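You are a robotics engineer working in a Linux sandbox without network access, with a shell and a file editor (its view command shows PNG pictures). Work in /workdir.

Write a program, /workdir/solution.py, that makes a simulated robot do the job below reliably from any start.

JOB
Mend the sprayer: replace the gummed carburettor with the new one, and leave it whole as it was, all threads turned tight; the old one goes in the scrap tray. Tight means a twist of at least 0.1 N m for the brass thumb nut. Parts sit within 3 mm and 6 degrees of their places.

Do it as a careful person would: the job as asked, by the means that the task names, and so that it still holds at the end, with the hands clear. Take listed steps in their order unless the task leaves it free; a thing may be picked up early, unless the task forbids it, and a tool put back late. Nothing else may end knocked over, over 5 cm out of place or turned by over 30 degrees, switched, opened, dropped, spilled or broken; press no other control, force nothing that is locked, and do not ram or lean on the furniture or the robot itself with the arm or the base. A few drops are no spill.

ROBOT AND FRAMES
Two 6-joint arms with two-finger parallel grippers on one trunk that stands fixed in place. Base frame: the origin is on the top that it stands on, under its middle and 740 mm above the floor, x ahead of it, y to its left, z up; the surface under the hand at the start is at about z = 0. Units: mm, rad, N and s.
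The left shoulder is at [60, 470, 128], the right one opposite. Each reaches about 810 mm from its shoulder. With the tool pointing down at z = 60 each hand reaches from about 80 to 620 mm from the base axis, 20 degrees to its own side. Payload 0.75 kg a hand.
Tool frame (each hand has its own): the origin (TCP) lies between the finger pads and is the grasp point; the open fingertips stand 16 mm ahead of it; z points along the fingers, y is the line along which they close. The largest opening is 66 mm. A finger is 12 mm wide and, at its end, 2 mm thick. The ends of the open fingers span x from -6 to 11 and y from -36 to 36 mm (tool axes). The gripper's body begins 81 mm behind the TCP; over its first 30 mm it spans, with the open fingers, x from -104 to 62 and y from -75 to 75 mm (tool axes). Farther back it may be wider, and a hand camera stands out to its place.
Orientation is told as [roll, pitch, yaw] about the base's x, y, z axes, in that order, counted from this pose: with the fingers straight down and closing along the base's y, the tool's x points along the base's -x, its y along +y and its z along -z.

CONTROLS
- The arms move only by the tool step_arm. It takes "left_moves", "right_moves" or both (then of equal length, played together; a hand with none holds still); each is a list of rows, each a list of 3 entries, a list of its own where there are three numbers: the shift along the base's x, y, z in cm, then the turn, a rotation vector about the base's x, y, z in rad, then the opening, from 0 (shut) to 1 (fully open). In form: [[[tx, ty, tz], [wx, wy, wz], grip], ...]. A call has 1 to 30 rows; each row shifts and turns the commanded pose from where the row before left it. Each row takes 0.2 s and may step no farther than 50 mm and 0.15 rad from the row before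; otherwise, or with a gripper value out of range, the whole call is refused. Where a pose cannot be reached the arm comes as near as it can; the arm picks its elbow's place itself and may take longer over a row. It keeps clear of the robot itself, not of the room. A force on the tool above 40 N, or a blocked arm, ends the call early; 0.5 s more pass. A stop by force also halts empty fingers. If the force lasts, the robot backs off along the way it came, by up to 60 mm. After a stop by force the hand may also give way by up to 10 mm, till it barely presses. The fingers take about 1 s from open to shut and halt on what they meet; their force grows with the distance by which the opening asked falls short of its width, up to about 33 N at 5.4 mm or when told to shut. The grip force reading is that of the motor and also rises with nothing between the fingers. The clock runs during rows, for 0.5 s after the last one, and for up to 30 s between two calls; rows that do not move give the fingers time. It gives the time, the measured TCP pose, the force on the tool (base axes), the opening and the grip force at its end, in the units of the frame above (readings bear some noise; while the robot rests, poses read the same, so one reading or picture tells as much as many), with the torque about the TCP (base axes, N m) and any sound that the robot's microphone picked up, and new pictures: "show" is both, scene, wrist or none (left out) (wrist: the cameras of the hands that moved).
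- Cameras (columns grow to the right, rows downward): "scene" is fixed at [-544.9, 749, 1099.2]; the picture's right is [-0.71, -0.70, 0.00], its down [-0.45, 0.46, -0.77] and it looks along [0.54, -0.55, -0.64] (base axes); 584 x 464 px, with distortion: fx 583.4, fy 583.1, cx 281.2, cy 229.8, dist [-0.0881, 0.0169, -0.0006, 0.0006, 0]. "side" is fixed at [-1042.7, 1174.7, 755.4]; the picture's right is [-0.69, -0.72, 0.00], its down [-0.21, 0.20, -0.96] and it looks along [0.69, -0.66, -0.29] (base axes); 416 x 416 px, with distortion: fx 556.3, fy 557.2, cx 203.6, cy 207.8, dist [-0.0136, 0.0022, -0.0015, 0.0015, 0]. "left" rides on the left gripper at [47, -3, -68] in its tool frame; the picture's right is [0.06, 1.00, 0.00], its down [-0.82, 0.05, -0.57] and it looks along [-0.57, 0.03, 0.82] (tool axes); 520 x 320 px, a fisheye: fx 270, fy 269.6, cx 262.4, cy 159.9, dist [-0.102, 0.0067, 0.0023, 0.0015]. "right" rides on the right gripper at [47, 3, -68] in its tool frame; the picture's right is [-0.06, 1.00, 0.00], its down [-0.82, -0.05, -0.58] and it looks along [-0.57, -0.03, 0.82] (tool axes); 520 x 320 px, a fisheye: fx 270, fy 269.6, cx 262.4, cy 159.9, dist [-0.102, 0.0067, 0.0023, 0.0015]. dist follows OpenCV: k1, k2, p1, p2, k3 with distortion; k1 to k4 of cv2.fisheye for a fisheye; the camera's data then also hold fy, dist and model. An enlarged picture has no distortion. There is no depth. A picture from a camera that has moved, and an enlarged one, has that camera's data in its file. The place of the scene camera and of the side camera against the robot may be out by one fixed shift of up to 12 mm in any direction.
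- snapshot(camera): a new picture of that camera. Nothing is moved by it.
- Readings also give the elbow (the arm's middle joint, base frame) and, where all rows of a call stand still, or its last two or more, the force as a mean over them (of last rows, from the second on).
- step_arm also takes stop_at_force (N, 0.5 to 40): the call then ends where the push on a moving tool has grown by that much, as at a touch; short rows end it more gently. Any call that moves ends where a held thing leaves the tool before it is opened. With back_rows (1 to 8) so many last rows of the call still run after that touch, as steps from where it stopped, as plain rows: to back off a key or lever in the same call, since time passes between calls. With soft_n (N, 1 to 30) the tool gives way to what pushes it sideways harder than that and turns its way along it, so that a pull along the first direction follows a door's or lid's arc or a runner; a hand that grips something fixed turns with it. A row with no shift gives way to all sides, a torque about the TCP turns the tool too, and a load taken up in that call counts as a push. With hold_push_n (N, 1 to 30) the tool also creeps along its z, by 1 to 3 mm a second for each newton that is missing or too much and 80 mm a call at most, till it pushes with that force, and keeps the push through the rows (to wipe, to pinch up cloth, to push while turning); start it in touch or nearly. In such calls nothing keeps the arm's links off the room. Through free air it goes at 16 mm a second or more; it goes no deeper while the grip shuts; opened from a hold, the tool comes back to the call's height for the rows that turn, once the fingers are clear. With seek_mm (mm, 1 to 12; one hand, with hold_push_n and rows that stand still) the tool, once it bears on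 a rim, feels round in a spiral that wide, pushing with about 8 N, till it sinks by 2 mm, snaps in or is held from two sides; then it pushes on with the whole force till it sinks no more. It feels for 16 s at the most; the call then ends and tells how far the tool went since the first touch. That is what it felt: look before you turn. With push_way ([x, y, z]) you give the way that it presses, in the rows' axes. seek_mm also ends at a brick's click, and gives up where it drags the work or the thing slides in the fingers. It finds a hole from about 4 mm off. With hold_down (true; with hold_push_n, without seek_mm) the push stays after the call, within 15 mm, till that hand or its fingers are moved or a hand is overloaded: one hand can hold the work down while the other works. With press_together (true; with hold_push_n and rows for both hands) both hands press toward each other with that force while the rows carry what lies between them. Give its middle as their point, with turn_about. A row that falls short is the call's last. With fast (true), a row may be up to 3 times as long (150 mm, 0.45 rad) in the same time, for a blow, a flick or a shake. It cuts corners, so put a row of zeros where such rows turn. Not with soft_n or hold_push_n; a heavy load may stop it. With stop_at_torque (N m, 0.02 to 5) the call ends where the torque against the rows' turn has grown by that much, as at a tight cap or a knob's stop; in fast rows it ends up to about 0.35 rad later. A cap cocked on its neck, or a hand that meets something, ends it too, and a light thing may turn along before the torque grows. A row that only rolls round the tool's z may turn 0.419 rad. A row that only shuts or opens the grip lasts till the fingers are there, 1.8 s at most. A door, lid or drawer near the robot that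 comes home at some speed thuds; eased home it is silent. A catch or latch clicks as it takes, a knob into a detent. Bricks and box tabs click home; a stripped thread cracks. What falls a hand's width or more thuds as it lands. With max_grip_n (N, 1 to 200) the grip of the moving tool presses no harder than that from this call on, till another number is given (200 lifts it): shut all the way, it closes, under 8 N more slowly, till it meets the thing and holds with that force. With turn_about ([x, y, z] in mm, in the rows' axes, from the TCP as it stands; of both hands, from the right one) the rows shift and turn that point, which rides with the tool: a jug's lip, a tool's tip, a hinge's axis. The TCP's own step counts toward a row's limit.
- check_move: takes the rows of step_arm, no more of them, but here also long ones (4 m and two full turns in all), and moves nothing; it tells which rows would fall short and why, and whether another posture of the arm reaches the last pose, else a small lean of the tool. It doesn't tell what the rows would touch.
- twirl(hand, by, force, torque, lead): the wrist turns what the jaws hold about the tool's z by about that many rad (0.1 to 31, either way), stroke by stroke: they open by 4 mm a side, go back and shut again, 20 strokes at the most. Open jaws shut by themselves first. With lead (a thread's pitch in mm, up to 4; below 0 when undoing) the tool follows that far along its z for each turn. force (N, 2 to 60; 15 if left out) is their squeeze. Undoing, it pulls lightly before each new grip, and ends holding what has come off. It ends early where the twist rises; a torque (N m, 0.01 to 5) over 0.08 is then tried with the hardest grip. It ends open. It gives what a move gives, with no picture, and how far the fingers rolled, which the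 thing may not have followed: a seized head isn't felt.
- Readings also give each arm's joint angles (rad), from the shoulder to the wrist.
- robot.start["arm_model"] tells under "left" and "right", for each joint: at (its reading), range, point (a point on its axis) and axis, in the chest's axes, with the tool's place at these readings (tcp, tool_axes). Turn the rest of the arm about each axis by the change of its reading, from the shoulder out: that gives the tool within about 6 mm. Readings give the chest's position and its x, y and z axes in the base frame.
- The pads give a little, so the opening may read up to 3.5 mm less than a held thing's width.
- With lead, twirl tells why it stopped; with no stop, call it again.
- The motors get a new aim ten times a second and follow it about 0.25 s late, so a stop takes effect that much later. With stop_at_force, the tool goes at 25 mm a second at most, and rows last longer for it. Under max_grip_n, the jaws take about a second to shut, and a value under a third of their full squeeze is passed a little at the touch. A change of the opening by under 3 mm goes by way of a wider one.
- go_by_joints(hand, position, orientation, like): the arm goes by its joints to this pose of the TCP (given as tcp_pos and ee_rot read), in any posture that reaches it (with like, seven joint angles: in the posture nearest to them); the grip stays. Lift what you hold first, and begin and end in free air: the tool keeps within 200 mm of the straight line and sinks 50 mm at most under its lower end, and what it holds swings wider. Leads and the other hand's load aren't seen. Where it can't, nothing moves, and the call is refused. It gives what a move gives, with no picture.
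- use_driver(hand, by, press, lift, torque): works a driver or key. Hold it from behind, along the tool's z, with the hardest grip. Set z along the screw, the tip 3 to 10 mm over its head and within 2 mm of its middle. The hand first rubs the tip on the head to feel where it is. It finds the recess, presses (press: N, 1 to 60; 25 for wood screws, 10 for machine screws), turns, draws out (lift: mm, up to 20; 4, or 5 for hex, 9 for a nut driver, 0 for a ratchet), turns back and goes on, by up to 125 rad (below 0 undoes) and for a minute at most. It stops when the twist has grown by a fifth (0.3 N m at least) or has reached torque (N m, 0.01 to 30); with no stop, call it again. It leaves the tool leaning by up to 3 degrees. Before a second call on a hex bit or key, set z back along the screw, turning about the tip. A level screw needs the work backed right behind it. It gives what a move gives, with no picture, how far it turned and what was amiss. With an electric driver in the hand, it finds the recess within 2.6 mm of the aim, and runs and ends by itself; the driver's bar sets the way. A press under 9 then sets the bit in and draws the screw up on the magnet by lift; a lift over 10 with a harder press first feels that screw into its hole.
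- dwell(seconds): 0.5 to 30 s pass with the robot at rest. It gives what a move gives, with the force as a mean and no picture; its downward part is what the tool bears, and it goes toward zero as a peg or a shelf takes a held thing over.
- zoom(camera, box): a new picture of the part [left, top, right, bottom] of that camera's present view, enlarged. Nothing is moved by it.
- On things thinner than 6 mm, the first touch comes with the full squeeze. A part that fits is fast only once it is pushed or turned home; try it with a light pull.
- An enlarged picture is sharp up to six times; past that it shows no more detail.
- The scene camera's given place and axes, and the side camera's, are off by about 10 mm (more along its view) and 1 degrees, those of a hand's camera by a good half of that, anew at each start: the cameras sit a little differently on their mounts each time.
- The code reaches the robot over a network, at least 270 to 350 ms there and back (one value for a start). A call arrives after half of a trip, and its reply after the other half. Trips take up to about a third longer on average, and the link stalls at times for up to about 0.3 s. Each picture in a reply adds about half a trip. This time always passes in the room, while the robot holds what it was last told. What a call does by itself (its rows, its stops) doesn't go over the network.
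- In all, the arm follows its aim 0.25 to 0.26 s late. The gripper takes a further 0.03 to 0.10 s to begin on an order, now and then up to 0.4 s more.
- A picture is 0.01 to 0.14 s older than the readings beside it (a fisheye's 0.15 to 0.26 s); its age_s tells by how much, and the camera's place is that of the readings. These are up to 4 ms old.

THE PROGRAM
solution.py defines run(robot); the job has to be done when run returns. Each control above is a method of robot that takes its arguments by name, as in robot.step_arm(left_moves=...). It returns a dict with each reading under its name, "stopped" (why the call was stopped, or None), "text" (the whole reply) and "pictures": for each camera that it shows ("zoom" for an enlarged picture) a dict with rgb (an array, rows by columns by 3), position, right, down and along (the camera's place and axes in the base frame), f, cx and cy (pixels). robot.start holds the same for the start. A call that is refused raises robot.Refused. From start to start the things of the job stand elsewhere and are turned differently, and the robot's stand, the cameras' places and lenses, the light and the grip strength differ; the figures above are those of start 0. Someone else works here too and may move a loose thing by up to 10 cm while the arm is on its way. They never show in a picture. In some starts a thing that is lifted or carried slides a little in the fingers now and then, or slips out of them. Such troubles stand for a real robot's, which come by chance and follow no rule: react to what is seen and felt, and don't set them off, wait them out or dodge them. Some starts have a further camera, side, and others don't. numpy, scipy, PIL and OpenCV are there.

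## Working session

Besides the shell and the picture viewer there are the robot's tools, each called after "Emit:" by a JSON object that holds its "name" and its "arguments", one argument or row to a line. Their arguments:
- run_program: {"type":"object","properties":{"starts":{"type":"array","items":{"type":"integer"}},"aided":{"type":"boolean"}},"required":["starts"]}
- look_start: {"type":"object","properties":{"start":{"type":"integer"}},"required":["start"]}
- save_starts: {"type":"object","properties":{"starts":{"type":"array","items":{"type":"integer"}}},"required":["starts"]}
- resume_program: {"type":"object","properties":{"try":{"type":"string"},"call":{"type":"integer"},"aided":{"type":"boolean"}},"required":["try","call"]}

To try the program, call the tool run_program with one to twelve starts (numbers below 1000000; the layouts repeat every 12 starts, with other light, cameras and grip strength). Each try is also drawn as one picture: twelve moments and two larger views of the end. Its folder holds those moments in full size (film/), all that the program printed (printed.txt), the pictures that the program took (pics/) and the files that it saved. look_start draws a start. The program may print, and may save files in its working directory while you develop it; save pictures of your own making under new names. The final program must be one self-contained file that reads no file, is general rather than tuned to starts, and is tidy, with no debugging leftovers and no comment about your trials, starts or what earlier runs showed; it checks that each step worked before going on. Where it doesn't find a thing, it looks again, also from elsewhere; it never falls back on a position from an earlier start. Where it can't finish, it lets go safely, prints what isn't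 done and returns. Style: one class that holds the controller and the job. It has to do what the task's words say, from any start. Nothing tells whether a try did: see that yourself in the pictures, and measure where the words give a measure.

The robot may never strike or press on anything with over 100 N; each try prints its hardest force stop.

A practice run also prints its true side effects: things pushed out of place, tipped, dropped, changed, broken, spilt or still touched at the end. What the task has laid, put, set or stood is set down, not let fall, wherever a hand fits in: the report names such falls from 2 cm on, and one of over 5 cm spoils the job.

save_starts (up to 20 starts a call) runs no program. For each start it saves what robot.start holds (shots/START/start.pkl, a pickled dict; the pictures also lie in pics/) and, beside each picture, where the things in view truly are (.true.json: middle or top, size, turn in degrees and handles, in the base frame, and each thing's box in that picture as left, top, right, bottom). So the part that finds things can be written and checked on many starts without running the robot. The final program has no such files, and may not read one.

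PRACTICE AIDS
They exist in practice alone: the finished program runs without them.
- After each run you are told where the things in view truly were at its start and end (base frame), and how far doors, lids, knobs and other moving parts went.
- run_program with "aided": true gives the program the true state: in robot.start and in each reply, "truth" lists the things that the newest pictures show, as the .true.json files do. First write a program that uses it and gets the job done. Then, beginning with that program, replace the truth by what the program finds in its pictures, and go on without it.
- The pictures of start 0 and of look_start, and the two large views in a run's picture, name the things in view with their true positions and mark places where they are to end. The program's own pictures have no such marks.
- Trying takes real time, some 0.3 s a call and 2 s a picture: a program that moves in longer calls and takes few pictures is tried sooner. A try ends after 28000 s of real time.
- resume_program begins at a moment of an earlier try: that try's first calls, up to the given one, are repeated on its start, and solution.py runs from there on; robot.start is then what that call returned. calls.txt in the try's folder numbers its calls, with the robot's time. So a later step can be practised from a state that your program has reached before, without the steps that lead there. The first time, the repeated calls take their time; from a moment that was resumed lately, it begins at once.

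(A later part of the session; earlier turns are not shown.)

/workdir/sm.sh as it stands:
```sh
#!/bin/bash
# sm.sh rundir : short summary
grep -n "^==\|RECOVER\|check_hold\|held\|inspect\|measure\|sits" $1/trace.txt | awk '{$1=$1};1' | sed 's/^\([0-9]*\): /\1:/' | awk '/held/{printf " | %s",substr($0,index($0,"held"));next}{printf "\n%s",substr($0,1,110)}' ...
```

Emit:
{"name": "run_program", "arguments": {
  "starts": [360,361,362,363,364,365,366,367,368,369,370,371]
}}

```text
start 360: the program ran to its end; ended at 1354 s after 673 calls; force stops 0; side effects: none; picture: runs/043_start360/film.png
truly, at the start (base frame, mm): new carburettor middle [179.0, -92.0, 15.0], turned -15.0 degrees; cream filter housing middle [145.0, 60.0, 178.0], turned -90.0 degrees; black filter cover middle [145.0, 60.0, 194.0], turned -90.0 degrees; brass thumb nut middle [145.0, 82.0, 211.0], turned -90.0 degrees; brass thumb nut middle [145.0, 38.0, 211.0], turned -90.0 degrees; gummed carburettor middle [141.0, 60.0, 157.0], turned -90.0 degrees; scrap tray top [37.0, -207.0, 4.0], turned 124.0 degrees; carburettor leaflet middle [435.0, 63.0, 133.0], turned -80.0 degrees; scrap tray middle [37.0, -207.0, 12.0], turned 124.0 degrees
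truly, at the end (base frame, mm): new carburettor middle [141.0, 61.0, 157.0], turned -92.0 degrees; cream filter housing middle [146.0, 60.0, 178.0], turned -90.0 degrees; yellow filter foam middle [145.0, 62.0, 186.0], turned -88.0 degrees; black filter cover middle [145.0, 61.0, 194.0], turned -88.0 degrees; brass thumb nut middle [145.0, 82.0, 211.0], turned 67.0 degrees; brass thumb nut middle [145.0, 38.0, 211.0], turned -19.0 degrees; gummed carburettor middle [25.0, -198.0, 19.0], turned 150.0 degrees; scrap tray top [37.0, -207.0, 4.0], turned 124.0 degrees; carburettor leaflet middle [435.0, 63.0, 133.0], turned -80.0 degrees
Trying to take off the filter housing: the filter housing with its foam has left the fingers
Trying to take off the filter housing: the filter housing with its foam is not found
Trying to put the gummed carburettor in the scrap tray: stopped in row 3 (right hand): the held thing left the tool; the commanded pose is now the measured one
The sprayer is mended.

start 361: the program ran to its end; ended at 1032 s after 470 calls; force stops 0; side effects: none; picture: runs/043_start361/film.png
truly, at the start (base frame, mm): new carburettor middle [126.0, -248.0, 15.0], turned -90.0 degrees; cream filter housing middle [145.0, 60.0, 178.0], turned -90.0 degrees; yellow filter foam middle [145.0, 60.0, 186.0], turned -90.0 degrees; black filter cover middle [145.0, 60.0, 194.0], turned -90.0 degrees; brass thumb nut middle [145.0, 82.0, 211.0], turned -90.0 degrees; brass thumb nut middle [145.0, 38.0, 211.0], turned -90.0 degrees; gummed carburettor middle [141.0, 60.0, 157.0], turned -90.0 degrees; scrap tray top [181.0, -116.0, 4.0], turned 171.0 degrees; carburettor leaflet middle [408.0, -5.0, 133.0], turned -80.0 degrees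; scrap tray middle [181.0, -116.0, 12.0], turned 171.0 degrees
truly, at the end (base frame, mm): new carburettor middle [140.0, 61.0, 157.0], turned -90.0 degrees; cream filter housing middle [145.0, 61.0, 178.0], turned -89.0 degrees; yellow filter foam middle [146.0, 61.0, 186.0], turned -89.0 degrees; black filter cover middle [145.0, 61.0, 194.0], turned -88.0 degrees; brass thumb nut middle [145.0, 82.0, 211.0], turned 72.0 degrees; brass thumb nut middle [145.0, 38.0, 211.0], turned -26.0 degrees; gummed carburettor middle [182.0, -111.0, 19.0], turned -159.0 degrees; scrap tray top [181.0, -116.0, 4.0], turned 171.0 degrees
The sprayer is mended.

start 362: the program ran to its end; ended at 979 s after 435 calls; force stops 0; side effects: none; picture: runs/043_start362/film.png
truly, at the start (base frame, mm): new carburettor middle [205.0, -102.0, 15.0], turned -6.0 degrees; cream filter housing middle [145.0, 60.0, 178.0], turned -90.0 degrees; black filter cover middle [145.0, 60.0, 194.0], turned -90.0 degrees; brass thumb nut middle [145.0, 82.0, 211.0], turned -90.0 degrees; brass thumb nut middle [145.0, 38.0, 211.0], turned -90.0 degrees; gummed carburettor middle [141.0, 60.0, 157.0], turned -90.0 degrees; scrap tray top [13.0, -211.0, 4.0], turned 110.0 degrees
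truly, at the end (base frame, mm): new carburettor middle [140.0, 61.0, 157.0], turned -91.0 degrees; cream filter housing middle [145.0, 60.0, 178.0], turned -90.0 degrees; yellow filter foam middle [144.0, 60.0, 186.0], turned -89.0 degrees; black filter cover middle [145.0, 59.0, 194.0], turned -88.0 degrees; brass thumb nut middle [145.0, 82.0, 211.0], turned -124.0 degrees; brass thumb nut middle [145.0, 38.0, 211.0], turned -35.0 degrees; gummed carburettor middle [4.0, -205.0, 19.0], turned -103.0 degrees; scrap tray top [13.0, -211.0, 4.0], turned 110.0 degrees
The sprayer is mended.

start 363: the program ran to its end; ended at 895 s after 393 calls; force stops 0; side effects: none; picture: runs/043_start363/film.png
truly, at the start (base frame, mm): new carburettor middle [257.0, 176.0, 15.0], turned -119.0 degrees; cream filter housing middle [155.0, 40.0, 178.0], turned 90.0 degrees; black filter cover middle [155.0, 40.0, 194.0], turned 90.0 degrees; brass thumb nut middle [155.0, 18.0, 211.0], turned 90.0 degrees; brass thumb nut middle [155.0, 62.0, 211.0], turned 90.0 degrees; gummed carburettor middle [159.0, 40.0, 157.0], turned 90.0 degrees; scrap tray top [235.0, 390.0, 4.0], turned 90.0 degrees; scrap tray middle [235.0, 390.0, 12.0], turned 90.0 degrees
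truly, at the end (base frame, mm): new carburettor middle [159.0, 41.0, 157.0], turned 89.0 degrees; cream filter housing middle [155.0, 41.0, 178.0], turned 92.0 degrees; yellow filter foam middle [155.0, 39.0, 186.0], turned 92.0 degrees; black filter cover middle [155.0, 39.0, 194.0], turned 91.0 degrees; brass thumb nut middle [155.0, 18.0, 211.0], turned -59.0 degrees; brass thumb nut middle [155.0, 62.0, 211.0], turned -170.0 degrees; gummed carburettor middle [241.0, 377.0, 19.0], turned 119.0 degrees; scrap tray top [235.0, 390.0, 4.0], turned 90.0 degrees; scrap tray middle [235.0, 390.0, 12.0], turned 90.0 degrees
The sprayer is mended.

start 364: the program ran to its end; ended at 851 s after 383 calls; force stops 0; side effects: none; picture: runs/043_start364/film.png
truly, at the start (base frame, mm): new carburettor middle [208.0, -155.0, 16.0], turned -162.0 degrees; cream filter housing middle [145.0, -40.0, 178.0], turned -90.0 degrees; black filter cover middle [145.0, -40.0, 194.0], turned -90.0 degrees; brass thumb nut middle [145.0, -18.0, 211.0], turned -90.0 degrees; brass thumb nut middle [145.0, -62.0, 211.0], turned -90.0 degrees; gummed carburettor middle [140.0, -40.0, 157.0], turned -90.0 degrees; scrap tray top [39.0, -201.0, 4.0], turned -112.0 degrees
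truly, at the end (base frame, mm): new carburettor middle [140.0, -41.0, 157.0], turned -89.0 degrees; cream filter housing middle [145.0, -40.0, 178.0], turned -89.0 degrees; black filter cover middle [146.0, -40.0, 194.0], turned -90.0 degrees; brass thumb nut middle [145.0, -18.0, 211.0], turned 106.0 degrees; brass thumb nut middle [145.0, -62.0, 211.0], turned -48.0 degrees; gummed carburettor middle [34.0, -201.0, 19.0], turned -81.0 degrees; scrap tray top [39.0, -201.0, 4.0], turned -112.0 degrees; carburettor leaflet middle [402.0, 81.0, 133.0], turned -85.0 degrees
The sprayer is mended.

start 365: the program ran to its end; ended at 914 s after 401 calls; force stops 0; side effects: none; picture: runs/043_start365/film.png
truly, at the start (base frame, mm): new carburettor middle [-3.0, -147.0, 15.0], turned -36.0 degrees; cream filter housing middle [145.0, -40.0, 178.0], turned -90.0 degrees; black filter cover middle [145.0, -40.0, 194.0], turned -90.0 degrees; brass thumb nut middle [145.0, -18.0, 211.0], turned -90.0 degrees; brass thumb nut middle [145.0, -62.0, 211.0], turned -90.0 degrees; gummed carburettor middle [140.0, -40.0, 157.0], turned -90.0 degrees; scrap tray top [142.0, -291.0, 4.0], turned -101.0 degrees; scrap tray middle [142.0, -291.0, 12.0], turned -101.0 degrees
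truly, at the end (base frame, mm): new carburettor middle [140.0, -41.0, 157.0], turned -90.0 degrees; cream filter housing middle [145.0, -40.0, 178.0], turned 90.0 degrees; black filter cover middle [146.0, -40.0, 194.0], turned -90.0 degrees; brass thumb nut middle [145.0, -18.0, 211.0], turned -8.0 degrees; brass thumb nut middle [145.0, -62.0, 211.0], turned -10.0 degrees; gummed carburettor middle [141.0, -279.0, 19.0], turned -104.0 degrees; scrap tray top [142.0, -291.0, 4.0], turned -101.0 degrees; scrap tray middle [142.0, -291.0, 12.0], turned -101.0 degrees
The sprayer is mended.

start 366: the program ran to its end; ended at 942 s after 408 calls; force stops 0; side effects: none; picture: runs/043_start366/film.png
truly, at the start (base frame, mm): new carburettor middle [302.0, -26.0, 15.0], turned -3.0 degrees; cream filter housing middle [155.0, 40.0, 178.0], turned 90.0 degrees; black filter cover middle [155.0, 40.0, 194.0], turned 90.0 degrees; brass thumb nut middle [155.0, 18.0, 211.0], turned 90.0 degrees; brass thumb nut middle [155.0, 62.0, 211.0], turned 90.0 degrees; gummed carburettor middle [159.0, 40.0, 157.0], turned 90.0 degrees; scrap tray top [230.0, 286.0, 4.0], turned 75.0 degrees; scrap tray middle [230.0, 286.0, 12.0], turned 75.0 degrees
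truly, at the end (base frame, mm): new carburettor middle [159.0, 40.0, 157.0], turned 89.0 degrees; cream filter housing middle [154.0, 41.0, 178.0], turned 90.0 degrees; yellow filter foam middle [156.0, 40.0, 186.0], turned 91.0 degrees; black filter cover middle [155.0, 41.0, 194.0], turned 92.0 degrees; brass thumb nut middle [155.0, 18.0, 211.0], turned 158.0 degrees; brass thumb nut middle [155.0, 62.0, 211.0], turned 122.0 degrees; gummed carburettor middle [238.0, 287.0, 19.0], turned 106.0 degrees; scrap tray top [230.0, 286.0, 4.0], turned 75.0 degrees; scrap tray middle [230.0, 286.0, 12.0], turned 75.0 degrees
The sprayer is mended.

start 367: the program ran to its end; ended at 917 s after 401 calls; force stops 0; side effects: none; picture: runs/043_start367/film.png
truly, at the start (base frame, mm): new carburettor middle [160.0, -203.0, 15.0], turned 27.0 degrees; cream filter housing middle [145.0, -40.0, 178.0], turned -90.0 degrees; yellow filter foam middle [145.0, -40.0, 186.0], turned -90.0 degrees; black filter cover middle [145.0, -40.0, 194.0], turned -90.0 degrees; brass thumb nut middle [145.0, -18.0, 211.0], turned -90.0 degrees; brass thumb nut middle [145.0, -62.0, 211.0], turned -90.0 degrees; gummed carburettor middle [140.0, -40.0, 157.0], turned -90.0 degrees; scrap tray top [28.0, -171.0, 4.0], turned 6.0 degrees
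truly, at the end (base frame, mm): new carburettor middle [140.0, -41.0, 157.0], turned -91.0 degrees; cream filter housing middle [144.0, -40.0, 178.0], turned 90.0 degrees; yellow filter foam middle [145.0, -39.0, 186.0], turned 89.0 degrees; black filter cover middle [145.0, -41.0, 194.0], turned -92.0 degrees; brass thumb nut middle [145.0, -18.0, 211.0], turned 39.0 degrees; brass thumb nut middle [145.0, -62.0, 211.0], turned 129.0 degrees; gummed carburettor middle [27.0, -167.0, 19.0], turned -143.0 degrees; scrap tray top [28.0, -171.0, 4.0], turned 6.0 degrees
The sprayer is mended.

start 368: the program ran to its end; ended at 1009 s after 451 calls; force stops 0; side effects: none; picture: runs/043_start368/film.png
truly, at the start (base frame, mm): new carburettor middle [224.0, -113.0, 15.0], turned -107.0 degrees; cream filter housing middle [145.0, 60.0, 178.0], turned -90.0 degrees; black filter cover middle [145.0, 60.0, 194.0], turned -90.0 degrees; brass thumb nut middle [145.0, 82.0, 211.0], turned -90.0 degrees; brass thumb nut middle [145.0, 38.0, 211.0], turned -90.0 degrees; gummed carburettor middle [141.0, 60.0, 157.0], turned -90.0 degrees; scrap tray top [16.0, -196.0, 4.0], turned 179.0 degrees
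truly, at the end (base frame, mm): new carburettor middle [141.0, 60.0, 157.0], turned -90.0 degrees; cream filter housing middle [145.0, 61.0, 178.0], turned -90.0 degrees; yellow filter foam middle [145.0, 61.0, 186.0], turned -90.0 degrees; black filter cover middle [145.0, 61.0, 194.0], turned -90.0 degrees; brass thumb nut middle [145.0, 82.0, 211.0], turned -28.0 degrees; brass thumb nut middle [145.0, 38.0, 211.0], turned 6.0 degrees; gummed carburettor middle [12.0, -196.0, 19.0], turned -150.0 degrees; scrap tray top [16.0, -196.0, 4.0], turned 179.0 degrees; carburettor leaflet middle [410.0, -68.0, 133.0], turned -81.0 degrees
The sprayer is mended.

start 369: the program ran to its end; ended at 921 s after 420 calls; force stops 0; side effects: none; picture: runs/043_start369/film.png
truly, at the start (base frame, mm): new carburettor middle [277.0, 192.0, 15.0], turned -44.0 degrees; cream filter housing middle [155.0, 40.0, 178.0], turned 90.0 degrees; black filter cover middle [155.0, 40.0, 194.0], turned 90.0 degrees; brass thumb nut middle [155.0, 18.0, 211.0], turned 90.0 degrees; brass thumb nut middle [155.0, 62.0, 211.0], turned 90.0 degrees; gummed carburettor middle [159.0, 40.0, 157.0], turned 90.0 degrees; scrap tray top [235.0, 390.0, 4.0], turned 90.0 degrees; scrap tray middle [235.0, 390.0, 12.0], turned 90.0 degrees
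truly, at the end (base frame, mm): new carburettor middle [159.0, 41.0, 157.0], turned 91.0 degrees; cream filter housing middle [155.0, 41.0, 178.0], turned 91.0 degrees; yellow filter foam middle [155.0, 41.0, 186.0], turned 91.0 degrees; black filter cover middle [155.0, 41.0, 194.0], turned 91.0 degrees; brass thumb nut middle [155.0, 18.0, 211.0], turned -51.0 degrees; brass thumb nut middle [155.0, 62.0, 211.0], turned -120.0 degrees; gummed carburettor middle [254.0, 384.0, 19.0], turned 122.0 degrees; scrap tray top [235.0, 390.0, 4.0], turned 90.0 degrees; scrap tray middle [235.0, 390.0, 12.0], turned 90.0 degrees
Trying to tighten the second nut: stopped in row 2 (left hand): the held thing left the tool; the commanded pose is now the measured one
The sprayer is mended.

start 370: the program ran to its end; ended at 924 s after 412 calls; force stops 0; side effects: none; picture: runs/043_start370/film.png
truly, at the start (base frame, mm): new carburettor middle [38.0, 120.0, 15.0], turned -140.0 degrees; cream filter housing middle [145.0, 60.0, 178.0], turned -90.0 degrees; yellow filter foam middle [145.0, 60.0, 186.0], turned -90.0 degrees; black filter cover middle [145.0, 60.0, 194.0], turned -90.0 degrees; brass thumb nut middle [145.0, 82.0, 211.0], turned -90.0 degrees; brass thumb nut middle [145.0, 38.0, 211.0], turned -90.0 degrees; gummed carburettor middle [141.0, 60.0, 157.0], turned -90.0 degrees; scrap tray top [44.0, -165.0, 4.0], turned 147.0 degrees; carburettor leaflet middle [351.0, 72.0, 133.0], turned -89.0 degrees
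truly, at the end (base frame, mm): new carburettor middle [140.0, 61.0, 157.0], turned -91.0 degrees; cream filter housing middle [144.0, 61.0, 178.0], turned -89.0 degrees; yellow filter foam middle [144.0, 60.0, 186.0], turned -89.0 degrees; black filter cover middle [145.0, 59.0, 194.0], turned -88.0 degrees; brass thumb nut middle [145.0, 82.0, 211.0], turned 22.0 degrees; brass thumb nut middle [145.0, 38.0, 211.0], turned 7.0 degrees; gummed carburettor middle [45.0, -165.0, 19.0], turned 121.0 degrees; scrap tray top [44.0, -165.0, 4.0], turned 147.0 degrees; carburettor leaflet middle [351.0, 72.0, 133.0], turned -89.0 degrees
The sprayer is mended.

start 371: the program ran to its end; ended at 954 s after 428 calls; force stops 0; side effects: none; picture: runs/043_start371/film.png
truly, at the start (base frame, mm): new carburettor middle [222.0, -206.0, 15.0], turned -18.0 degrees; cream filter housing middle [145.0, -40.0, 178.0], turned -90.0 degrees; black filter cover middle [145.0, -40.0, 194.0], turned -90.0 degrees; brass thumb nut middle [145.0, -18.0, 211.0], turned -90.0 degrees; brass thumb nut middle [145.0, -62.0, 211.0], turned -90.0 degrees; gummed carburettor middle [141.0, -40.0, 157.0], turned -90.0 degrees; scrap tray top [19.0, -224.0, 4.0], turned -179.0 degrees; scrap tray middle [19.0, -224.0, 12.0], turned -179.0 degrees
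truly, at the end (base frame, mm): new carburettor middle [140.0, -41.0, 157.0], turned -89.0 degrees; cream filter housing middle [145.0, -41.0, 178.0], turned -88.0 degrees; black filter cover middle [145.0, -41.0, 194.0], turned -88.0 degrees; brass thumb nut middle [145.0, -18.0, 211.0], turned -96.0 degrees; brass thumb nut middle [145.0, -62.0, 211.0], turned -9.0 degrees; gummed carburettor middle [17.0, -229.0, 19.0], turned -30.0 degrees; scrap tray top [19.0, -224.0, 4.0], turned -179.0 degrees; carburettor leaflet middle [439.0, 86.0, 133.0], turned -109.0 degrees
The sprayer is mended.
```

```bash
cd /workdir && ./sm.sh runs/043_start360 | head -80; grep -n "RECOVER" runs/043_start360/trace.txt | head
```

```text
1:== find the sprayer calls 0 t=0 real 0
9:fit 2 inspect 0.96 doubt 3.0 [ 7.7 -2.7 -7.3] [-2.1 2.6 2.4]
13:fit 3 inspect 0.87 doubt 5.9 [17.2 23.7 0.8] [ 3.4 -1. 1.9]
20:fit 4 inspect 0.91 doubt 3.3 [-0.6 -2.4 -0.5] [ 0.8 0.4 -0.2]
21:fit 5 inspect 0.94 doubt 0.2 [-0.1 -0.2 -0.1] [-0.1 0. -0.1]
22:fit 6 inspect 0.88 doubt 0.3 [ 0.2 -0.1 -0.1] [-0.2 0. 0. ]
23:fit 7 inspect 0.92 doubt 0.3 [ 0.1 -0. 0.1] [ 0.3 -0.1 0.1]
24:fit 8 inspect 0.90 doubt 1.3 [-0.7 0.3 -0. ] [0.2 0. 0.1]
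25:fit 9 inspect 0.92 doubt 0.5 [-0.2 -0.2 -0. ] [0.1 0.1 0.2]
30:== take off the first nut calls 18 t=34 real 113
32:fit 10 inspect 0.95 doubt 4.6 [1.4 0.2 1.3] [-0.4 0. -0. ]
67:fit 11 check_hold 0.96 doubt 0.6 [0.5 0.1 1.5] [ 0. -1.1 0. ] | held [-0.5 0.1 16.5] [-0. -1.1 -0. ]
70:fit 12 check_hold 1.00 doubt 0.6 [ 0.7 -0. -0.8] [-0. 1.4 0. ] | held [-1.2 -0. 17.2] [-0. 0.3 -0. ]
78:== take off the second nut calls 64 t=154 real 208
80:fit 13 inspect 0.88 doubt 2.7 [-0.4 0.6 0.9] [-0.1 -0.1 0.1]
116:fit 14 check_hold 0.96 doubt 0.2 [ 0.9 -0. 0.3] [-0. 0.5 0. ] | held [-0.9 -0. 17.7] [ 0. 0.5 -0. ]
119:fit 15 check_hold 0.79 doubt 0.0 [-0.1 0.1 -0.1] [0.1 0.2 0. ] | held [-0.9 0.1 17.8] [-0. 0.7 -0. ]
127:== take off the filter cover calls 110 t=261 real 291
129:fit 16 inspect 0.84 doubt 1.3 [ 0.1 -0.2 0.7] [ 0. -0.1 -0. ]
137:fit 17 check_hold 0.97 doubt 0.3 [ 0.4 0.2 -0.2] [ 0. -0.4 -0.2] | held [ 1.4 0.2 21.7] [ 0.2 -0.3 -0.1]
140:fit 18 check_hold 0.99 doubt 0.8 [-0.2 0.3 0.4] [0. 0.4 0. ] | held [ 1.6 0.3 21.3] [ 0.2 0.1 -0.2]
148:== take off the filter housing calls 129 t=303 real 323
150:fit 19 inspect 0.93 doubt 4.7 [0.4 0.5 1.2] [-0.1 -0.1 -0.1]
158:fit 20 check_hold 0.96 doubt 0.9 [0.5 0.1 0.5] [-0.5 -0. -0.3] | held [ 1.9 0.1 17.7] [ 0.5 0.6 -0.2] | held [ 1.9 0.1 17.7] [ 0.5 0.6 -0.2]
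162:RECOVER [('gummed carburettor', 'engine'), ('new carburettor', 'loose'), ('filter housing with its foam', 
175:fit 21 measure 0.55 doubt 4.1 [ 1.9 0. -1. ] [ 0.1 0. -3.2]
176:fit 22 measure 0.51 doubt 24.9 [20.1 1. -0.9] [ 0. -0.1 6.6]
177:fit 23 measure 0.43 doubt 19.2 [-16. 0.3 -0.1] [-0. 0.1 6.4]
178:fit 24 measure 0.18 doubt 7.6 [-4.4 -2.9 -0.3] [-0. 0. 0.9]
188:fit 25 measure 0.28 doubt 15.5 [-15.8 -0.3 -2.1] [-0.1 0.1 6.1]
189:fit 26 measure 0.40 doubt 9.8 [7.3 0.1 0.4] [ 0. -0.1 6.1]
190:fit 27 measure 0.00 doubt 0.0 [ 0.1 -0.3 -0. ] [-0. 0. -0.3]
200:fit 28 measure 0.49 doubt 13.3 [16.3 2.6 1.9] [ 0.2 -0.2 -3.6]
201:fit 29 measure 0.08 doubt 3.4 [1.4 1.2 0.2] [ 0. -0. 0.3]
219:fit 30 measure 0.46 doubt 15.0 [3.9 6.8 0.4] [ 0.6 -0.1 3.3]
220:fit 31 measure 0.57 doubt 32.5 [-4.1 21. 5.7] [ 1.3 1.1 13.1]
224:fit 32 measure 0.39 doubt 10.9 [-13.8 -4.6 -5.5] [-0.6 0.2 12.9]
235:fit 33 measure 0.34 doubt 5.4 [ -3.7 -12.2 1.5] [-0.6 -0.3 -1. ]
259:RECOVER [('gummed carburettor', 'engine'), ('new carburettor', 'loose'), ('filter housing with its foam', 
271:fit 34 measure 0.34 doubt 4.1 [-2.4 2.1 -0. ] [-0.1 0.1 4.4]
272:fit 35 measure 0.05 doubt 0.1 [-0.2 0.8 0. ] [ 0. 0. -1.5]
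290:fit 36 measure 0.56 doubt 0.8 [-1.2 -0.5 -1.2] [ 0.1 -0. -2.3]
292:fit 37 measure 0.54 doubt 0.2 [1.7 0.8 0.1] [ 0. -0. -0.3]
302:fit 38 check_hold 0.62 doubt 8.5 [ 0.8 -0.4 0.3] [-0.1 -1.2 2.5] | held [ 6.3 -0.4 18.5] [ 0.2 -0.7 -2.6]
305:fit 39 check_hold 0.62 doubt 3.9 [-0. -0.1 -0.7] [-0.1 0.3 0.8] | held [ 6.3 -0.1 19.2] [ 0.3 -0.4 -3.4]
313:== put the gummed carburettor in the scrap tray calls 332 t=656 real 807
315:fit 40 inspect 0.79 doubt 0.7 [-0.2 0.1 0.4] [ 0.1 0.1 -0.2]
325:fit 41 check_hold 0.99 doubt 1.9 [-0.4 -0.5 0.2] [ 0.1 -0.1 -0.2] | held [ 3.6 0.4 28.8] [ 0.1 1.1 90. ]
328:fit 42 check_hold 0.99 doubt 1.8 [-0.5 -0.2 0.2] [-0.4 0.2 0. ] | held [ 3.8 0.5 28.6] [ 0.5 1.3 89.9]
339:fit 43 measure 0.96 doubt 0.9 [-0.8 -2.8 0.8] [-0.6 0.2 -0. ]
341:fit 44 measure 1.00 doubt 0.7 [-0.4 0.5 0.3] [-0.4 -0.1 0.3] | held thing left the tool; the commanded
350:RECOVER [('gummed carburettor', 'right'), ('new carburettor', 'loose'), ('filter housing with its foam', '
363:fit 45 measure 0.94 doubt 0.9 [-0.9 -4.3 0. ] [-0.1 0.1 4.3]
365:fit 46 measure 0.96 doubt 0.1 [-0.1 0.6 -0. ] [-0.1 -0.2 0.2]
376:fit 47 check_hold 0.87 doubt 0.5 [-0. 0.4 -0. ] [-0.9 -0.2 -0.1] | held [ 5.8 -0. 26.6] [-10.8 -0.3 -90.3]
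382:fit 48 check_hold 0.89 doubt 0.2 [ 0.1 -0. -0.1] [ 0.5 -0.3 0.1] | held [ 5.8 0.1 26.7] [-11.3 -0.6 -90.4]
392:== fit the new carburettor calls 406 t=796 real 968
395:fit 49 measure 0.99 doubt 0.9 [-0.2 1.3 -0. ] [ 0.1 0.1 -6.1]
397:fit 50 measure 0.98 doubt 0.4 [-0.2 -0.2 0.4] [ 0.2 -0.1 -0.1]
405:fit 51 check_hold 0.99 doubt 0.2 [ 0. -0.3 0.2] [ 0.5 0. -0.2] | held [ 7.1 -0. 26.3] [22.3 0.3 89.9]
408:fit 52 check_hold 1.00 doubt 0.1 [ 0.1 -0.2 0. ] [-0.3 -0.1 -0.1] | held [ 7.2 -0.1 26.2] [22.5 0.2 90. ]
419:fit 53 measure 0.88 doubt 4.9 [-0.6 -2.7 -2.7] [ 0.3 0.1 -0.7]
421:fit 54 measure 0.90 doubt 1.9 [ 0.3 -0.8 -1.3] [0.1 0. 0.1]
431:fit 55 check_hold 0.93 doubt 0.7 [ 0.3 -0.9 -1. ] [-0.3 -0.2 0.2] | held [ 1.9 0.3 28.2] [ 0.3 -0.2 -90.4]
434:fit 56 check_hold 0.86 doubt 3.6 [0.1 1.7 1. ] [4.9 0.1 0.2] | held [ 3.6 0.1 32.1] [ -4.5 -0.1 -90.6]
445:fit 57 check_hold 0.79 doubt 0.5 [ 0.3 -0.3 -0.1] [-0.4 -0.2 -0.2] | held [ 3.4 0.3 32.2] [ -4.1 -0.3 -90.4]
449:fit 58 inspect 0.79 doubt 2.0 [-0. -0.2 -0.2] [-0. 0.5 -0.2]
450:== refit the filter housing calls 456 t=892 real 1072
453:fit 59 measure 0.59 doubt 3.4 [-0.9 1.2 0.1] [ 0.1 -0. -1.2]
455:fit 60 measure 0.59 doubt 0.7 [1.7 0.4 0.6] [-0. 0. -0.1]
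465:fit 61 check_hold 0.68 doubt 10.2 [-0.2 0. 2.7] [0.1 0. 1.8] | held [ 4.6 -0. 15.1] [-0.2 0.1 -2. ]
468:fit 62 check_hold 0.71 doubt 3.6 [ 0. -0.1 0.2] [-0.2 0.8 0.5] | held [ 4.6 -0.1 14.9] [-0. 0.9 -2.4]
475:fit 63 check_hold 0.94 doubt 4.7 [-0.2 -0.2 -0.2] [ 0.3 2.3 -0.2] | held [ 4.8 -0.2 15.1] [-0.3 3.2 -2.3]
479:fit 64 inspect 0.84 doubt 11.0 [-1.2 -0.3 -0.3] [-0.1 -0. -0.4]
480:== refit the filter cover calls 481 t=952 real 1148
483:fit 65 measure 0.96 doubt 0.6 [1.2 1.3 0.4] [-0. -0. 0.2]
485:fit 66 measure 0.95 doubt 0.2 [-0.9 -1.5 0.1] [0.1 0. 0.1]
499:fit 67 check_hold 0.99 doubt 0.3 [-0.3 -0.1 -0.9] [ 0. 0.3 -0.1] | held [ 3.9 0.1 21.5] [ -0. 0.1 179.9]
502:fit 68 check_hold 0.99 doubt 0.4 [-0.1 -0.2 0.2] [-0.1 -0. 0. ] | held [ 3.8 0.2 21.3] [ 0.1 0.1 179.9]
162:RECOVER [('gummed carburettor', 'engine'), ('new carburettor', 'loose'), ('filter housing with its foam', 'left'), ('filter cover', 'loose'), ('thumb nut', 'loose'), ('thumb nut', 'loose'), ('scrap tray', 'loose'), ('leaflet', 'loose')]
259:RECOVER [('gummed carburettor', 'engine'), ('new carburettor', 'loose'), ('filter housing with its foam', 'lost'), ('filter cover', 'loose'), ('thumb nut', 'loose'), ('thumb nut', 'loose'), ('scrap tray', 'loose'), ('leaflet', 'loose')]
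350:RECOVER [('gummed carburettor', 'right'), ('new carburettor', 'loose'), ('filter housing with its foam', 'loose'), ('filter cover', 'loose'), ('thumb nut', 'loose'), ('thumb nut', 'loose'), ('scrap tray', 'loose'), ('leaflet', 'loose')]
```

View /workdir/runs/043_start360/film.png

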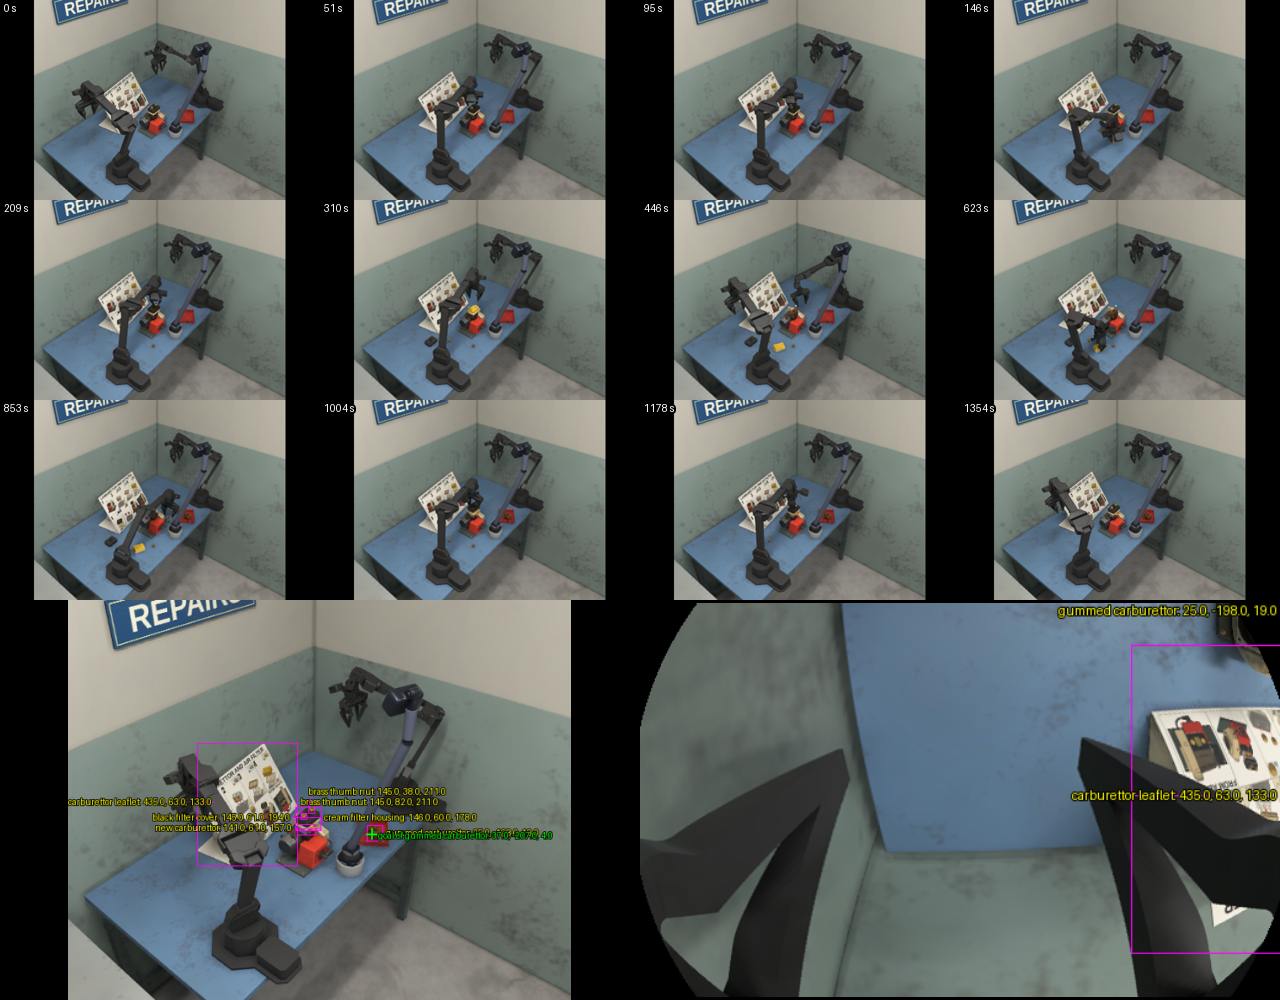

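```bash
cd /workdir && cat dev/t27.py; cat dev/t25.py; sed -n 156,312p runs/043_start360/trace.txt | cut -c1-170 | grep -v "^ *mv\|play" | head -90; ls runs/043_start360/fits | head -50
```

```text
from t21 import *
def fits(run):
    with open(run+'/fits.pkl','rb') as h:
        while 1:
            try:yield pickle.load(h)
            except Exception:return
def view_of(d):
    v=view(dict(d,pose=np.eye(4),blind=None));v.blind=np.unpackbits(d['blind'])[:320*520].reshape(320,520)>0;return v
def crop(v,T,shape=None,k=6,h=32):
    u,w=project(v,carry(T,(0,0,8))).astype(int);im=cv2.resize(cv2.copyMakeBorder(v.rgb,h,h,h,h,0)[w:w+2*h,u:u+2*h],None,fx=k,fy=k,interpolation=cv2.INTER_CUBIC)
    if shape:
        for p in (project(v,carry(T,outline(v,T,shape)[0]))-[u-h,w-h]+.5)*k-.5:cv2.circle(im,(int(round(p[0])),int(round(p[1]))),1,(0,255,0),-1)
    return im[...,::-1]
if __name__=='__main__':
    ims=[]
    for d in fits('/workdir/runs/037_start330'):
        if d['n'] in(15,17,19,20):
            v=view_of(d);f=settle(v,d['T'],UPTURNED_NUT);g=settle(v,d['T'],NUT);print(d['n'],f.score,f.doubt,g.score)
            ims+=[('raw',crop(v,d['T'],h=45)),('up',crop(v,f.T,UPTURNED_NUT,h=45))]
    sheet(ims,4,300)
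import sys,pickle,time;sys.path[:0]=['/workdir','/workdir/dev']
from prog import *
np.set_printoptions(precision=2,suppress=True)
def load(run,k=1):
    log=pickle.load(open(run+'/log.pkl','rb'))
    m=Mechanic.__new__(Mechanic);vars(m).update(pickle.load(open(run+'/ck1.pkl','rb')));vars(m).update(pickle.load(open(run+'/ck%d.pkl'%k,'rb')));return m
if __name__=='__main__':
    m=load('runs/035_start328');n=m.nuts[0];vars(n).update(NUT_FORMS[1]);n.at='loose'
    for turn in angles(12):
        S=level(240,-200,0,turn);T=S@n.grasps[0].T
        print(round(turn,2),joints('right',T),m.reaches('right',T),m.shaft('right',T,m.obstacles(n),40),m.best_grasp('right',n,S,True)[0])
138 t=324 l lift n=11 [148.9  61.4 241. ] [  0.1  -0.6 -91.6] F [-0.5  6.6 -6.5] Mz -0.02 o 55.1 g 32.5 
139 t=325 l lift.rise n=1 [148.8  61.9 266.2] [  0.3  -1.1 -91.3] F [-2.9 11.5 -8.1] Mz -0.01 o 55.1 g 33.9 
    fit 20 check_hold 0.96 doubt 0.9 [0.5 0.1 0.5] [-0.5 -0.  -0.3]
      held [ 1.9  0.1 17.7] [ 0.5  0.6 -0.2]
141 t=338 l follow n=17 [103.1 271.8 124.9] [   0.5   -1.2 -120.5] F [-1.7 -0.5  4. ] Mz -0.03 o 45.0 g 32.2  heard: thud
      held [ 1.9  0.1 17.7] [ 0.5  0.6 -0.2]
RECOVER [('gummed carburettor', 'engine'), ('new carburettor', 'loose'), ('filter housing with its foam', 'left'), ('filter cover', 'loose'), ('thumb nut', 'loose'), ('th
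142 t=340 l recover n=1 [103.2 271.7 124.1] [   0.4   -1.  -120.2] F [-1.3  0.1  3.2] Mz 0.03 o 58.7 g 0.1 
143 t=340 l recover.rise n=1 [103.  274.7 136.5] [  -1.1    0.8 -120.1] F [-1.7  5.6 -4.3] Mz 0.0 o 58.7 g 0.0 
144 t=342 r recover n=1 [ 301.4 -403.5  330.5] [ 0.1 -0.8  3.4] F [ 0.1 -0.3  0.4] Mz 0.02 o 66.0 g 0.0 
145 t=345 l follow n=15 [128.3 162.2 314.7] [ -0.2  -1.1 134.1] F [-2.3  7.6 -6.9] Mz -0.01 o 58.7 g 0.1 
147 t=347 l look_around n=3 [129.1 160.7 314.4] [  -0.8   -0.4 -166.7] F [ 2.3 -6.1  5.8] Mz -0.06 o 58.7 g 0.1 
149 t=349 l look_around n=3 [129.2 161.1 314.1] [  -0.7    0.6 -107.3] F [-0.4  3.  -3.7] Mz -0.06 o 58.7 g 0.0 
151 t=351 l look_around n=3 [129.  161.  314.4] [  0.3   0.9 -47.7] F [-0.8  4.7 -5.1] Mz -0.02 o 58.7 g 0.1 
153 t=353 l look_around n=3 [128.7 161.3 314.6] [ 1.1  0.2 11.7] F [-0.2  2.8 -2.4] Mz 0.02 o 58.7 g 0.1 
155 t=355 l look_around n=3 [128.5 161.1 314.6] [ 0.8 -0.8 71.5] F [-0.2  3.5 -3.7] Mz 0.05 o 58.7 g 0.1 
    search 6 part 0.82 [114.1 270.6   0.   60. ] 1.6s next 0.38
157 t=359 l follow n=9 [113.5 274.4 119. ] [ 0.1  0.2 60.3] F [ 1.4 -7.8  2.4] Mz 0.01 o 65.9 g 0.0 
    search 1 part 0.87 [111.6 270.6   0.   60. ] 0.7s next 0.36
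    fit 21 measure 0.55 doubt 4.1 [ 1.9  0.  -1. ] [ 0.1  0.  -3.2]
    fit 22 measure 0.51 doubt 24.9 [20.1  1.  -0.9] [ 0.  -0.1  6.6]
    fit 23 measure 0.43 doubt 19.2 [-16.    0.3  -0.1] [-0.   0.1  6.4]
    fit 24 measure 0.18 doubt 7.6 [-4.4 -2.9 -0.3] [-0.   0.   0.9]
159 t=368 l follow n=9 [141.9 170.4 313.1] [ 0.1 -0.3 74. ] F [-2.8  7.2 -7.4] Mz -0.03 o 65.9 g 0.0 
161 t=370 l look_around n=3 [142.9 169.8 313.8] [ 0.1 -0.1 14.8] F [-1.2  3.1 -2.7] Mz -0.02 o 65.9 g 0.0 
163 t=372 l look_around n=3 [143.5 169.  314. ] [  0.1  -0.3 -44.7] F [ 1.6 -2.4  2.3] Mz -0.02 o 65.9 g 0.1 
165 t=374 l look_around n=3 [142.9 168.4 312.9] [   0.2   -0.1 -104.4] F [ 1.8 -7.1  7.5] Mz 0.02 o 65.9 g 0.0 
167 t=376 l look_around n=3 [142.9 169.2 312.3] [  -0.1   -0.1 -164.1] F [-0.1  2.2 -2.6] Mz 0.04 o 65.9 g 0.1 
169 t=378 l look_around n=3 [143.6 169.4 312.4] [ -0.   -0.2 136.9] F [ 0.3 -0.2 -1.5] Mz -0.02 o 65.9 g 0.1 
    search 6 part 0.81 [114.1 270.6   0.   60. ] 0.6s next 0.37
171 t=383 l follow n=13 [ 93.9 253.1 120.5] [  -0.1    1.3 -130.5] F [ 2.3 -7.8  1.2] Mz 0.0 o 65.9 g 0.0 
    search 1 part 0.76 [109.1 265.6   0.   60. ] 0.2s next 0.38
    fit 25 measure 0.28 doubt 15.5 [-15.8  -0.3  -2.1] [-0.1  0.1  6.1]
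    fit 26 measure 0.40 doubt 9.8 [7.3 0.1 0.4] [ 0.  -0.1  6.1]
    fit 27 measure 0.00 doubt 0.0 [ 0.1 -0.3 -0. ] [-0.   0.  -0.3]
173 t=391 l follow n=13 [112.  165.1 310.2] [  0.1  -1.4 130.9] F [-1.6  7.4 -7.2] Mz 0.02 o 65.9 g 0.0 
175 t=393 l look_around n=3 [111.6 163.6 311.7] [  -0.9   -0.8 -170.1] F [-1.8  6.5 -5.9] Mz 0.05 o 65.9 g 0.1 
177 t=395 l look_around n=3 [112.1 163.3 311.8] [  -1.     0.5 -110.6] F [-0.5  1.2 -0.9] Mz 0.04 o 65.9 g 0.0 
179 t=397 l look_around n=3 [112.1 163.5 311.9] [ -0.    1.1 -51.1] F [-0.8  5.2 -5.9] Mz 0.05 o 65.9 g 0.2 
181 t=399 l look_around n=3 [111.5 163.3 312. ] [1.1 0.5 8.5] F [ 0.4  4.5 -2.7] Mz -0.01 o 65.9 g 0.0 
183 t=401 l look_around n=3 [111.5 162.5 312.4] [ 1.1 -0.8 68. ] F [-2.6  8.5 -7.6] Mz -0.02 o 65.9 g 0.1 
    search 6 part 0.83 [114.1 270.6   0.   60. ] 1.0s next 0.40
185 t=405 l follow n=12 [134.  287.2 118.2] [  1.1   2.2 -19.5] F [ 1.8 -7.3  1.7] Mz 0.01 o 65.9 g 0.1 
    search 1 part 0.85 [111.6 268.1   0.   60. ] 0.4s next 0.39
    fit 28 measure 0.49 doubt 13.3 [16.3  2.6  1.9] [ 0.2 -0.2 -3.6]
    fit 29 measure 0.08 doubt 3.4 [1.4 1.2 0.2] [ 0.  -0.   0.3]
187 t=412 l follow n=13 [175.5 181.5 312.3] [-0.  -1.3 80.1] F [-3.2  6.2 -6.6] Mz -0.03 o 65.9 g 0.2 
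189 t=414 l look_around n=3 [174.8 180.8 312.9] [ 1.1 -0.8 21.1] F [ 1.4 -3.6  3.3] Mz 0.0 o 65.9 g 0.0 
191 t=416 l look_around n=3 [174.6 179.9 312.8] [  1.1   0.3 -38.5] F [ 2.5 -4.   4.8] Mz -0.02 o 65.9 g 0.0 
193 t=418 l look_around n=3 [174.3 180.  312.3] [  0.2   1.2 -98.4] F [ 2.3 -4.8  4.6] Mz 0.03 o 65.9 g 0.0 
195 t=420 l look_around n=3 [173.9 180.  312. ] [  -0.9    0.7 -157.9] F [ 0.1 -0.5 -2. ] Mz 0.06 o 65.9 g 0.1 
197 t=422 l look_around n=3 [173.9 180.3 312.1] [ -1.1  -0.5 142.5] F [ 0.1 -0.4  1. ] Mz -0.03 o 65.9 g 0.0 
    search 6 part 0.82 [111.6 273.1   0.   50. ] 1.3s next 0.38
199 t=425 l follow n=5 [150.9  64.5 314. ] [ -0.1  -0.1 133.5] F [-3.6 11.7 -8.9] Mz 0.01 o 65.9 g 0.1 
201 t=427 l look_around n=3 [150.8  62.2 314.7] [   0.1   -0.  -167.1] F [ 0.5 -0.9  1.1] Mz 0.06 o 65.9 g 0.2 
203 t=429 l look_around n=3 [151.   61.8 314.5] [   0.2   -0.2 -107.8] F [-1.3  6.9 -3.2] Mz 0.0 o 65.9 g 0.1 
205 t=431 l look_around n=3 [150.8  62.1 314.5] [  0.1  -0.2 -48.4] F [ 0.6 -2.2  2.6] Mz 0.03 o 65.9 g 0.0 
207 t=433 l look_around n=3 [150.8  62.1 314.4] [-0.1 -0.2 11.1] F [ 0.  -1.   0.6] Mz 0.02 o 65.9 g 0.1 
209 t=435 l look_around n=3 [150.6  63.  314.4] [ 0.  -0.3 71. ] F [ 0.2 -0.4  2.4] Mz -0.04 o 65.9 g 0.1 
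    search 6 part 0.67 [116.6 270.6   0.   50. ] 4.0s next 0.42
211 t=441 l follow n=14 [297.5 409.1 325.8] [-0.4  1.6  0.3] F [ 1.5 -0.4  0.8] Mz 0.01 o 65.9 g 0.0 
212 t=446 r follow n=21 [197.1 -93.1 119.3] [  1.1 -17.7 159.3] F [-4.2 -7.9 -1.7] Mz -0.03 o 66.0 g 0.0 
    search 1 part 0.28 [179.1 -81.9   0.  160. ] 0.6s next 0.20
    fit 30 measure 0.46 doubt 15.0 [3.9 6.8 0.4] [ 0.6 -0.1  3.3]
    fit 31 measure 0.57 doubt 32.5 [-4.1 21.   5.7] [ 1.3  1.1 13.1]
214 t=455 r follow n=23 [ 301.4 -406.5  325.6] [-1.   0.5  1.3] F [-5.9 -1.  -6.8] Mz 0.02 o 66.0 g 0.0 
215 t=462 l follow n=29 [  97.1 -182.5  102.5] [  0.6 -30.6 -56.8] F [-0.1 20.7 -1.6] Mz 0.06 o 65.9 g 0.0 
    search 1 part 0.21 [  81.5 -233.8    0.    20. ] 0.4s next 0.19
    fit 32 measure 0.39 doubt 10.9 [-13.8  -4.6  -5.5] [-0.6  0.2 12.9]
217 t=472 l follow n=30 [296.3 406.2 331.4] [-0.4 -1.2  0.3] F [-5.9  1.  -7.7] Mz 0.07 o 65.9 g 0.1 
218 t=475 r follow n=12 [ 113.8 -166.1  313.7] [ -0.3  -1.5 -69.1] F [-0.8 -7.  -4.7] Mz -0.03 o 66.0 g 0.1 
220 t=477 r look_around n=3 [ 114.3 -164.2  313.8] [ -1.1  -0.5 -10. ] F [0.6 4.5 5. ] Mz -0.01 o 66.0 g 0.1 
222 t=479 r look_around n=3 [ 114.4 -163.7  310.5] [-0.8  0.8 49.7] F [0.5 4.7 2.4] Mz -0.04 o 66.0 g 0.0 
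224 t=481 r look_around n=3 [ 115.6 -163.9  310.6] [  0.8   0.9 108.8] F [ 0.9  2.9 -0.5] Mz 0.0 o 66.0 g 0.1 
226 t=483 r look_around n=3 [ 115.2 -165.8  311.2] [  1.7  -0.2 168.5] F [-0.8 -6.6 -6.4] Mz 0.03 o 66.0 g 0.0 
228 t=485 r look_around n=3 [ 114.7 -165.8  311.4] [   0.9   -1.4 -131.9] F [ 0.4 -0.8 -1.7] Mz 0.0 o 66.0 g 0.0 
    search 6 part 0.37 [186.5 -83.8   0.  160. ] 0.6s next 0.23
230 t=489 r follow n=9 [206.  -95.2 120.6] [ -0.  -16.  160.8] F [0.1 1.8 4.3] Mz 0.13 o 66.0 g 0.0 
    search 1 part 0.35 [181.5 -81.3   0.  160. ] 0.4s next 0.18
    fit 33 measure 0.34 doubt 5.4 [ -3.7 -12.2   1.5] [-0.6 -0.3 -1. ]
232 t=493 r follow n=8 [185.8 -78.6 311.9] [  -0.2   -1.4 -139.5] F [ -2.6 -11.1  -8.7] Mz -0.01 o 66.0 g 0.1 
234 t=495 r look_around n=3 [186.5 -77.7 312.3] [  0.9  -0.8 161.4] F [-0.3 -0.1  0. ] Mz -0.05 o 66.0 g 0.0 
236 t=497 r look_around n=3 [187.2 -77.2 310.1] [  1.3   0.3 102. ] F [1.4 5.1 3.3] Mz 0.01 o 66.0 g 0.0 
238 t=499 r look_around n=3 [187.1 -76.9 308.4] [ 0.2  1.3 42. ] F [ 3.5 10.6  5.3] Mz -0.05 o 66.0 g 0.0 
240 t=501 r look_around n=3 [186.7 -76.7 308.1] [ -1.    0.7 -17.6] F [ 3.5 11.8  6.3] Mz 0.02 o 66.0 g 0.1 
242 t=503 r look_around n=3 [186.2 -77.4 308.5] [ -1.   -0.9 -77. ] F [-2.7 -4.9 -6.4] Mz 0.01 o 66.0 g 0.0 
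    search 6 part 0.37 [184.  -81.3   0.  160. ] 1.6s next 0.23
244 t=508 r follow n=14 [ 300.1 -416.   329.5] [ 0.5  2.  -0.5] F [-5.2 -1.6 -6.2] Mz 0.01 o 66.0 g 0.1 
245 t=512 l follow n=14 [160.6  66.5 310.1] [ 0.2 -1.3 72.2] F [-2.8 12.  -9.3] Mz 0.07 o 65.9 g 0.0 
247 t=514 l look_around n=3 [160.3  65.3 310.5] [ 1.3 -0.5 13.4] F [-2.5  9.7 -5.5] Mz -0.01 o 65.9 g 0.1 
000_find_mount.jpg
001_find_mount.jpg
002_inspect.jpg
003_inspect.jpg
004_inspect.jpg
005_inspect.jpg
006_inspect.jpg
007_inspect.jpg
008_inspect.jpg
009_inspect.jpg
010_inspect.jpg
011_check_hold.jpg
012_check_hold.jpg
013_inspect.jpg
014_check_hold.jpg
015_check_hold.jpg
016_inspect.jpg
017_check_hold.jpg
018_check_hold.jpg
019_inspect.jpg
020_check_hold.jpg
021_measure.jpg
022_measure.jpg
023_measure.jpg
024_measure.jpg
025_measure.jpg
026_measure.jpg
027_measure.jpg
028_measure.jpg
029_measure.jpg
030_measure.jpg
031_measure.jpg
032_measure.jpg
033_measure.jpg
034_measure.jpg
035_measure.jpg
036_measure.jpg
037_measure.jpg
038_check_hold.jpg
039_check_hold.jpg
040_inspect.jpg
041_check_hold.jpg
042_check_hold.jpg
043_measure.jpg
044_measure.jpg
045_measure.jpg
046_measure.jpg
047_check_hold.jpg
048_check_hold.jpg
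049_measure.jpg
```

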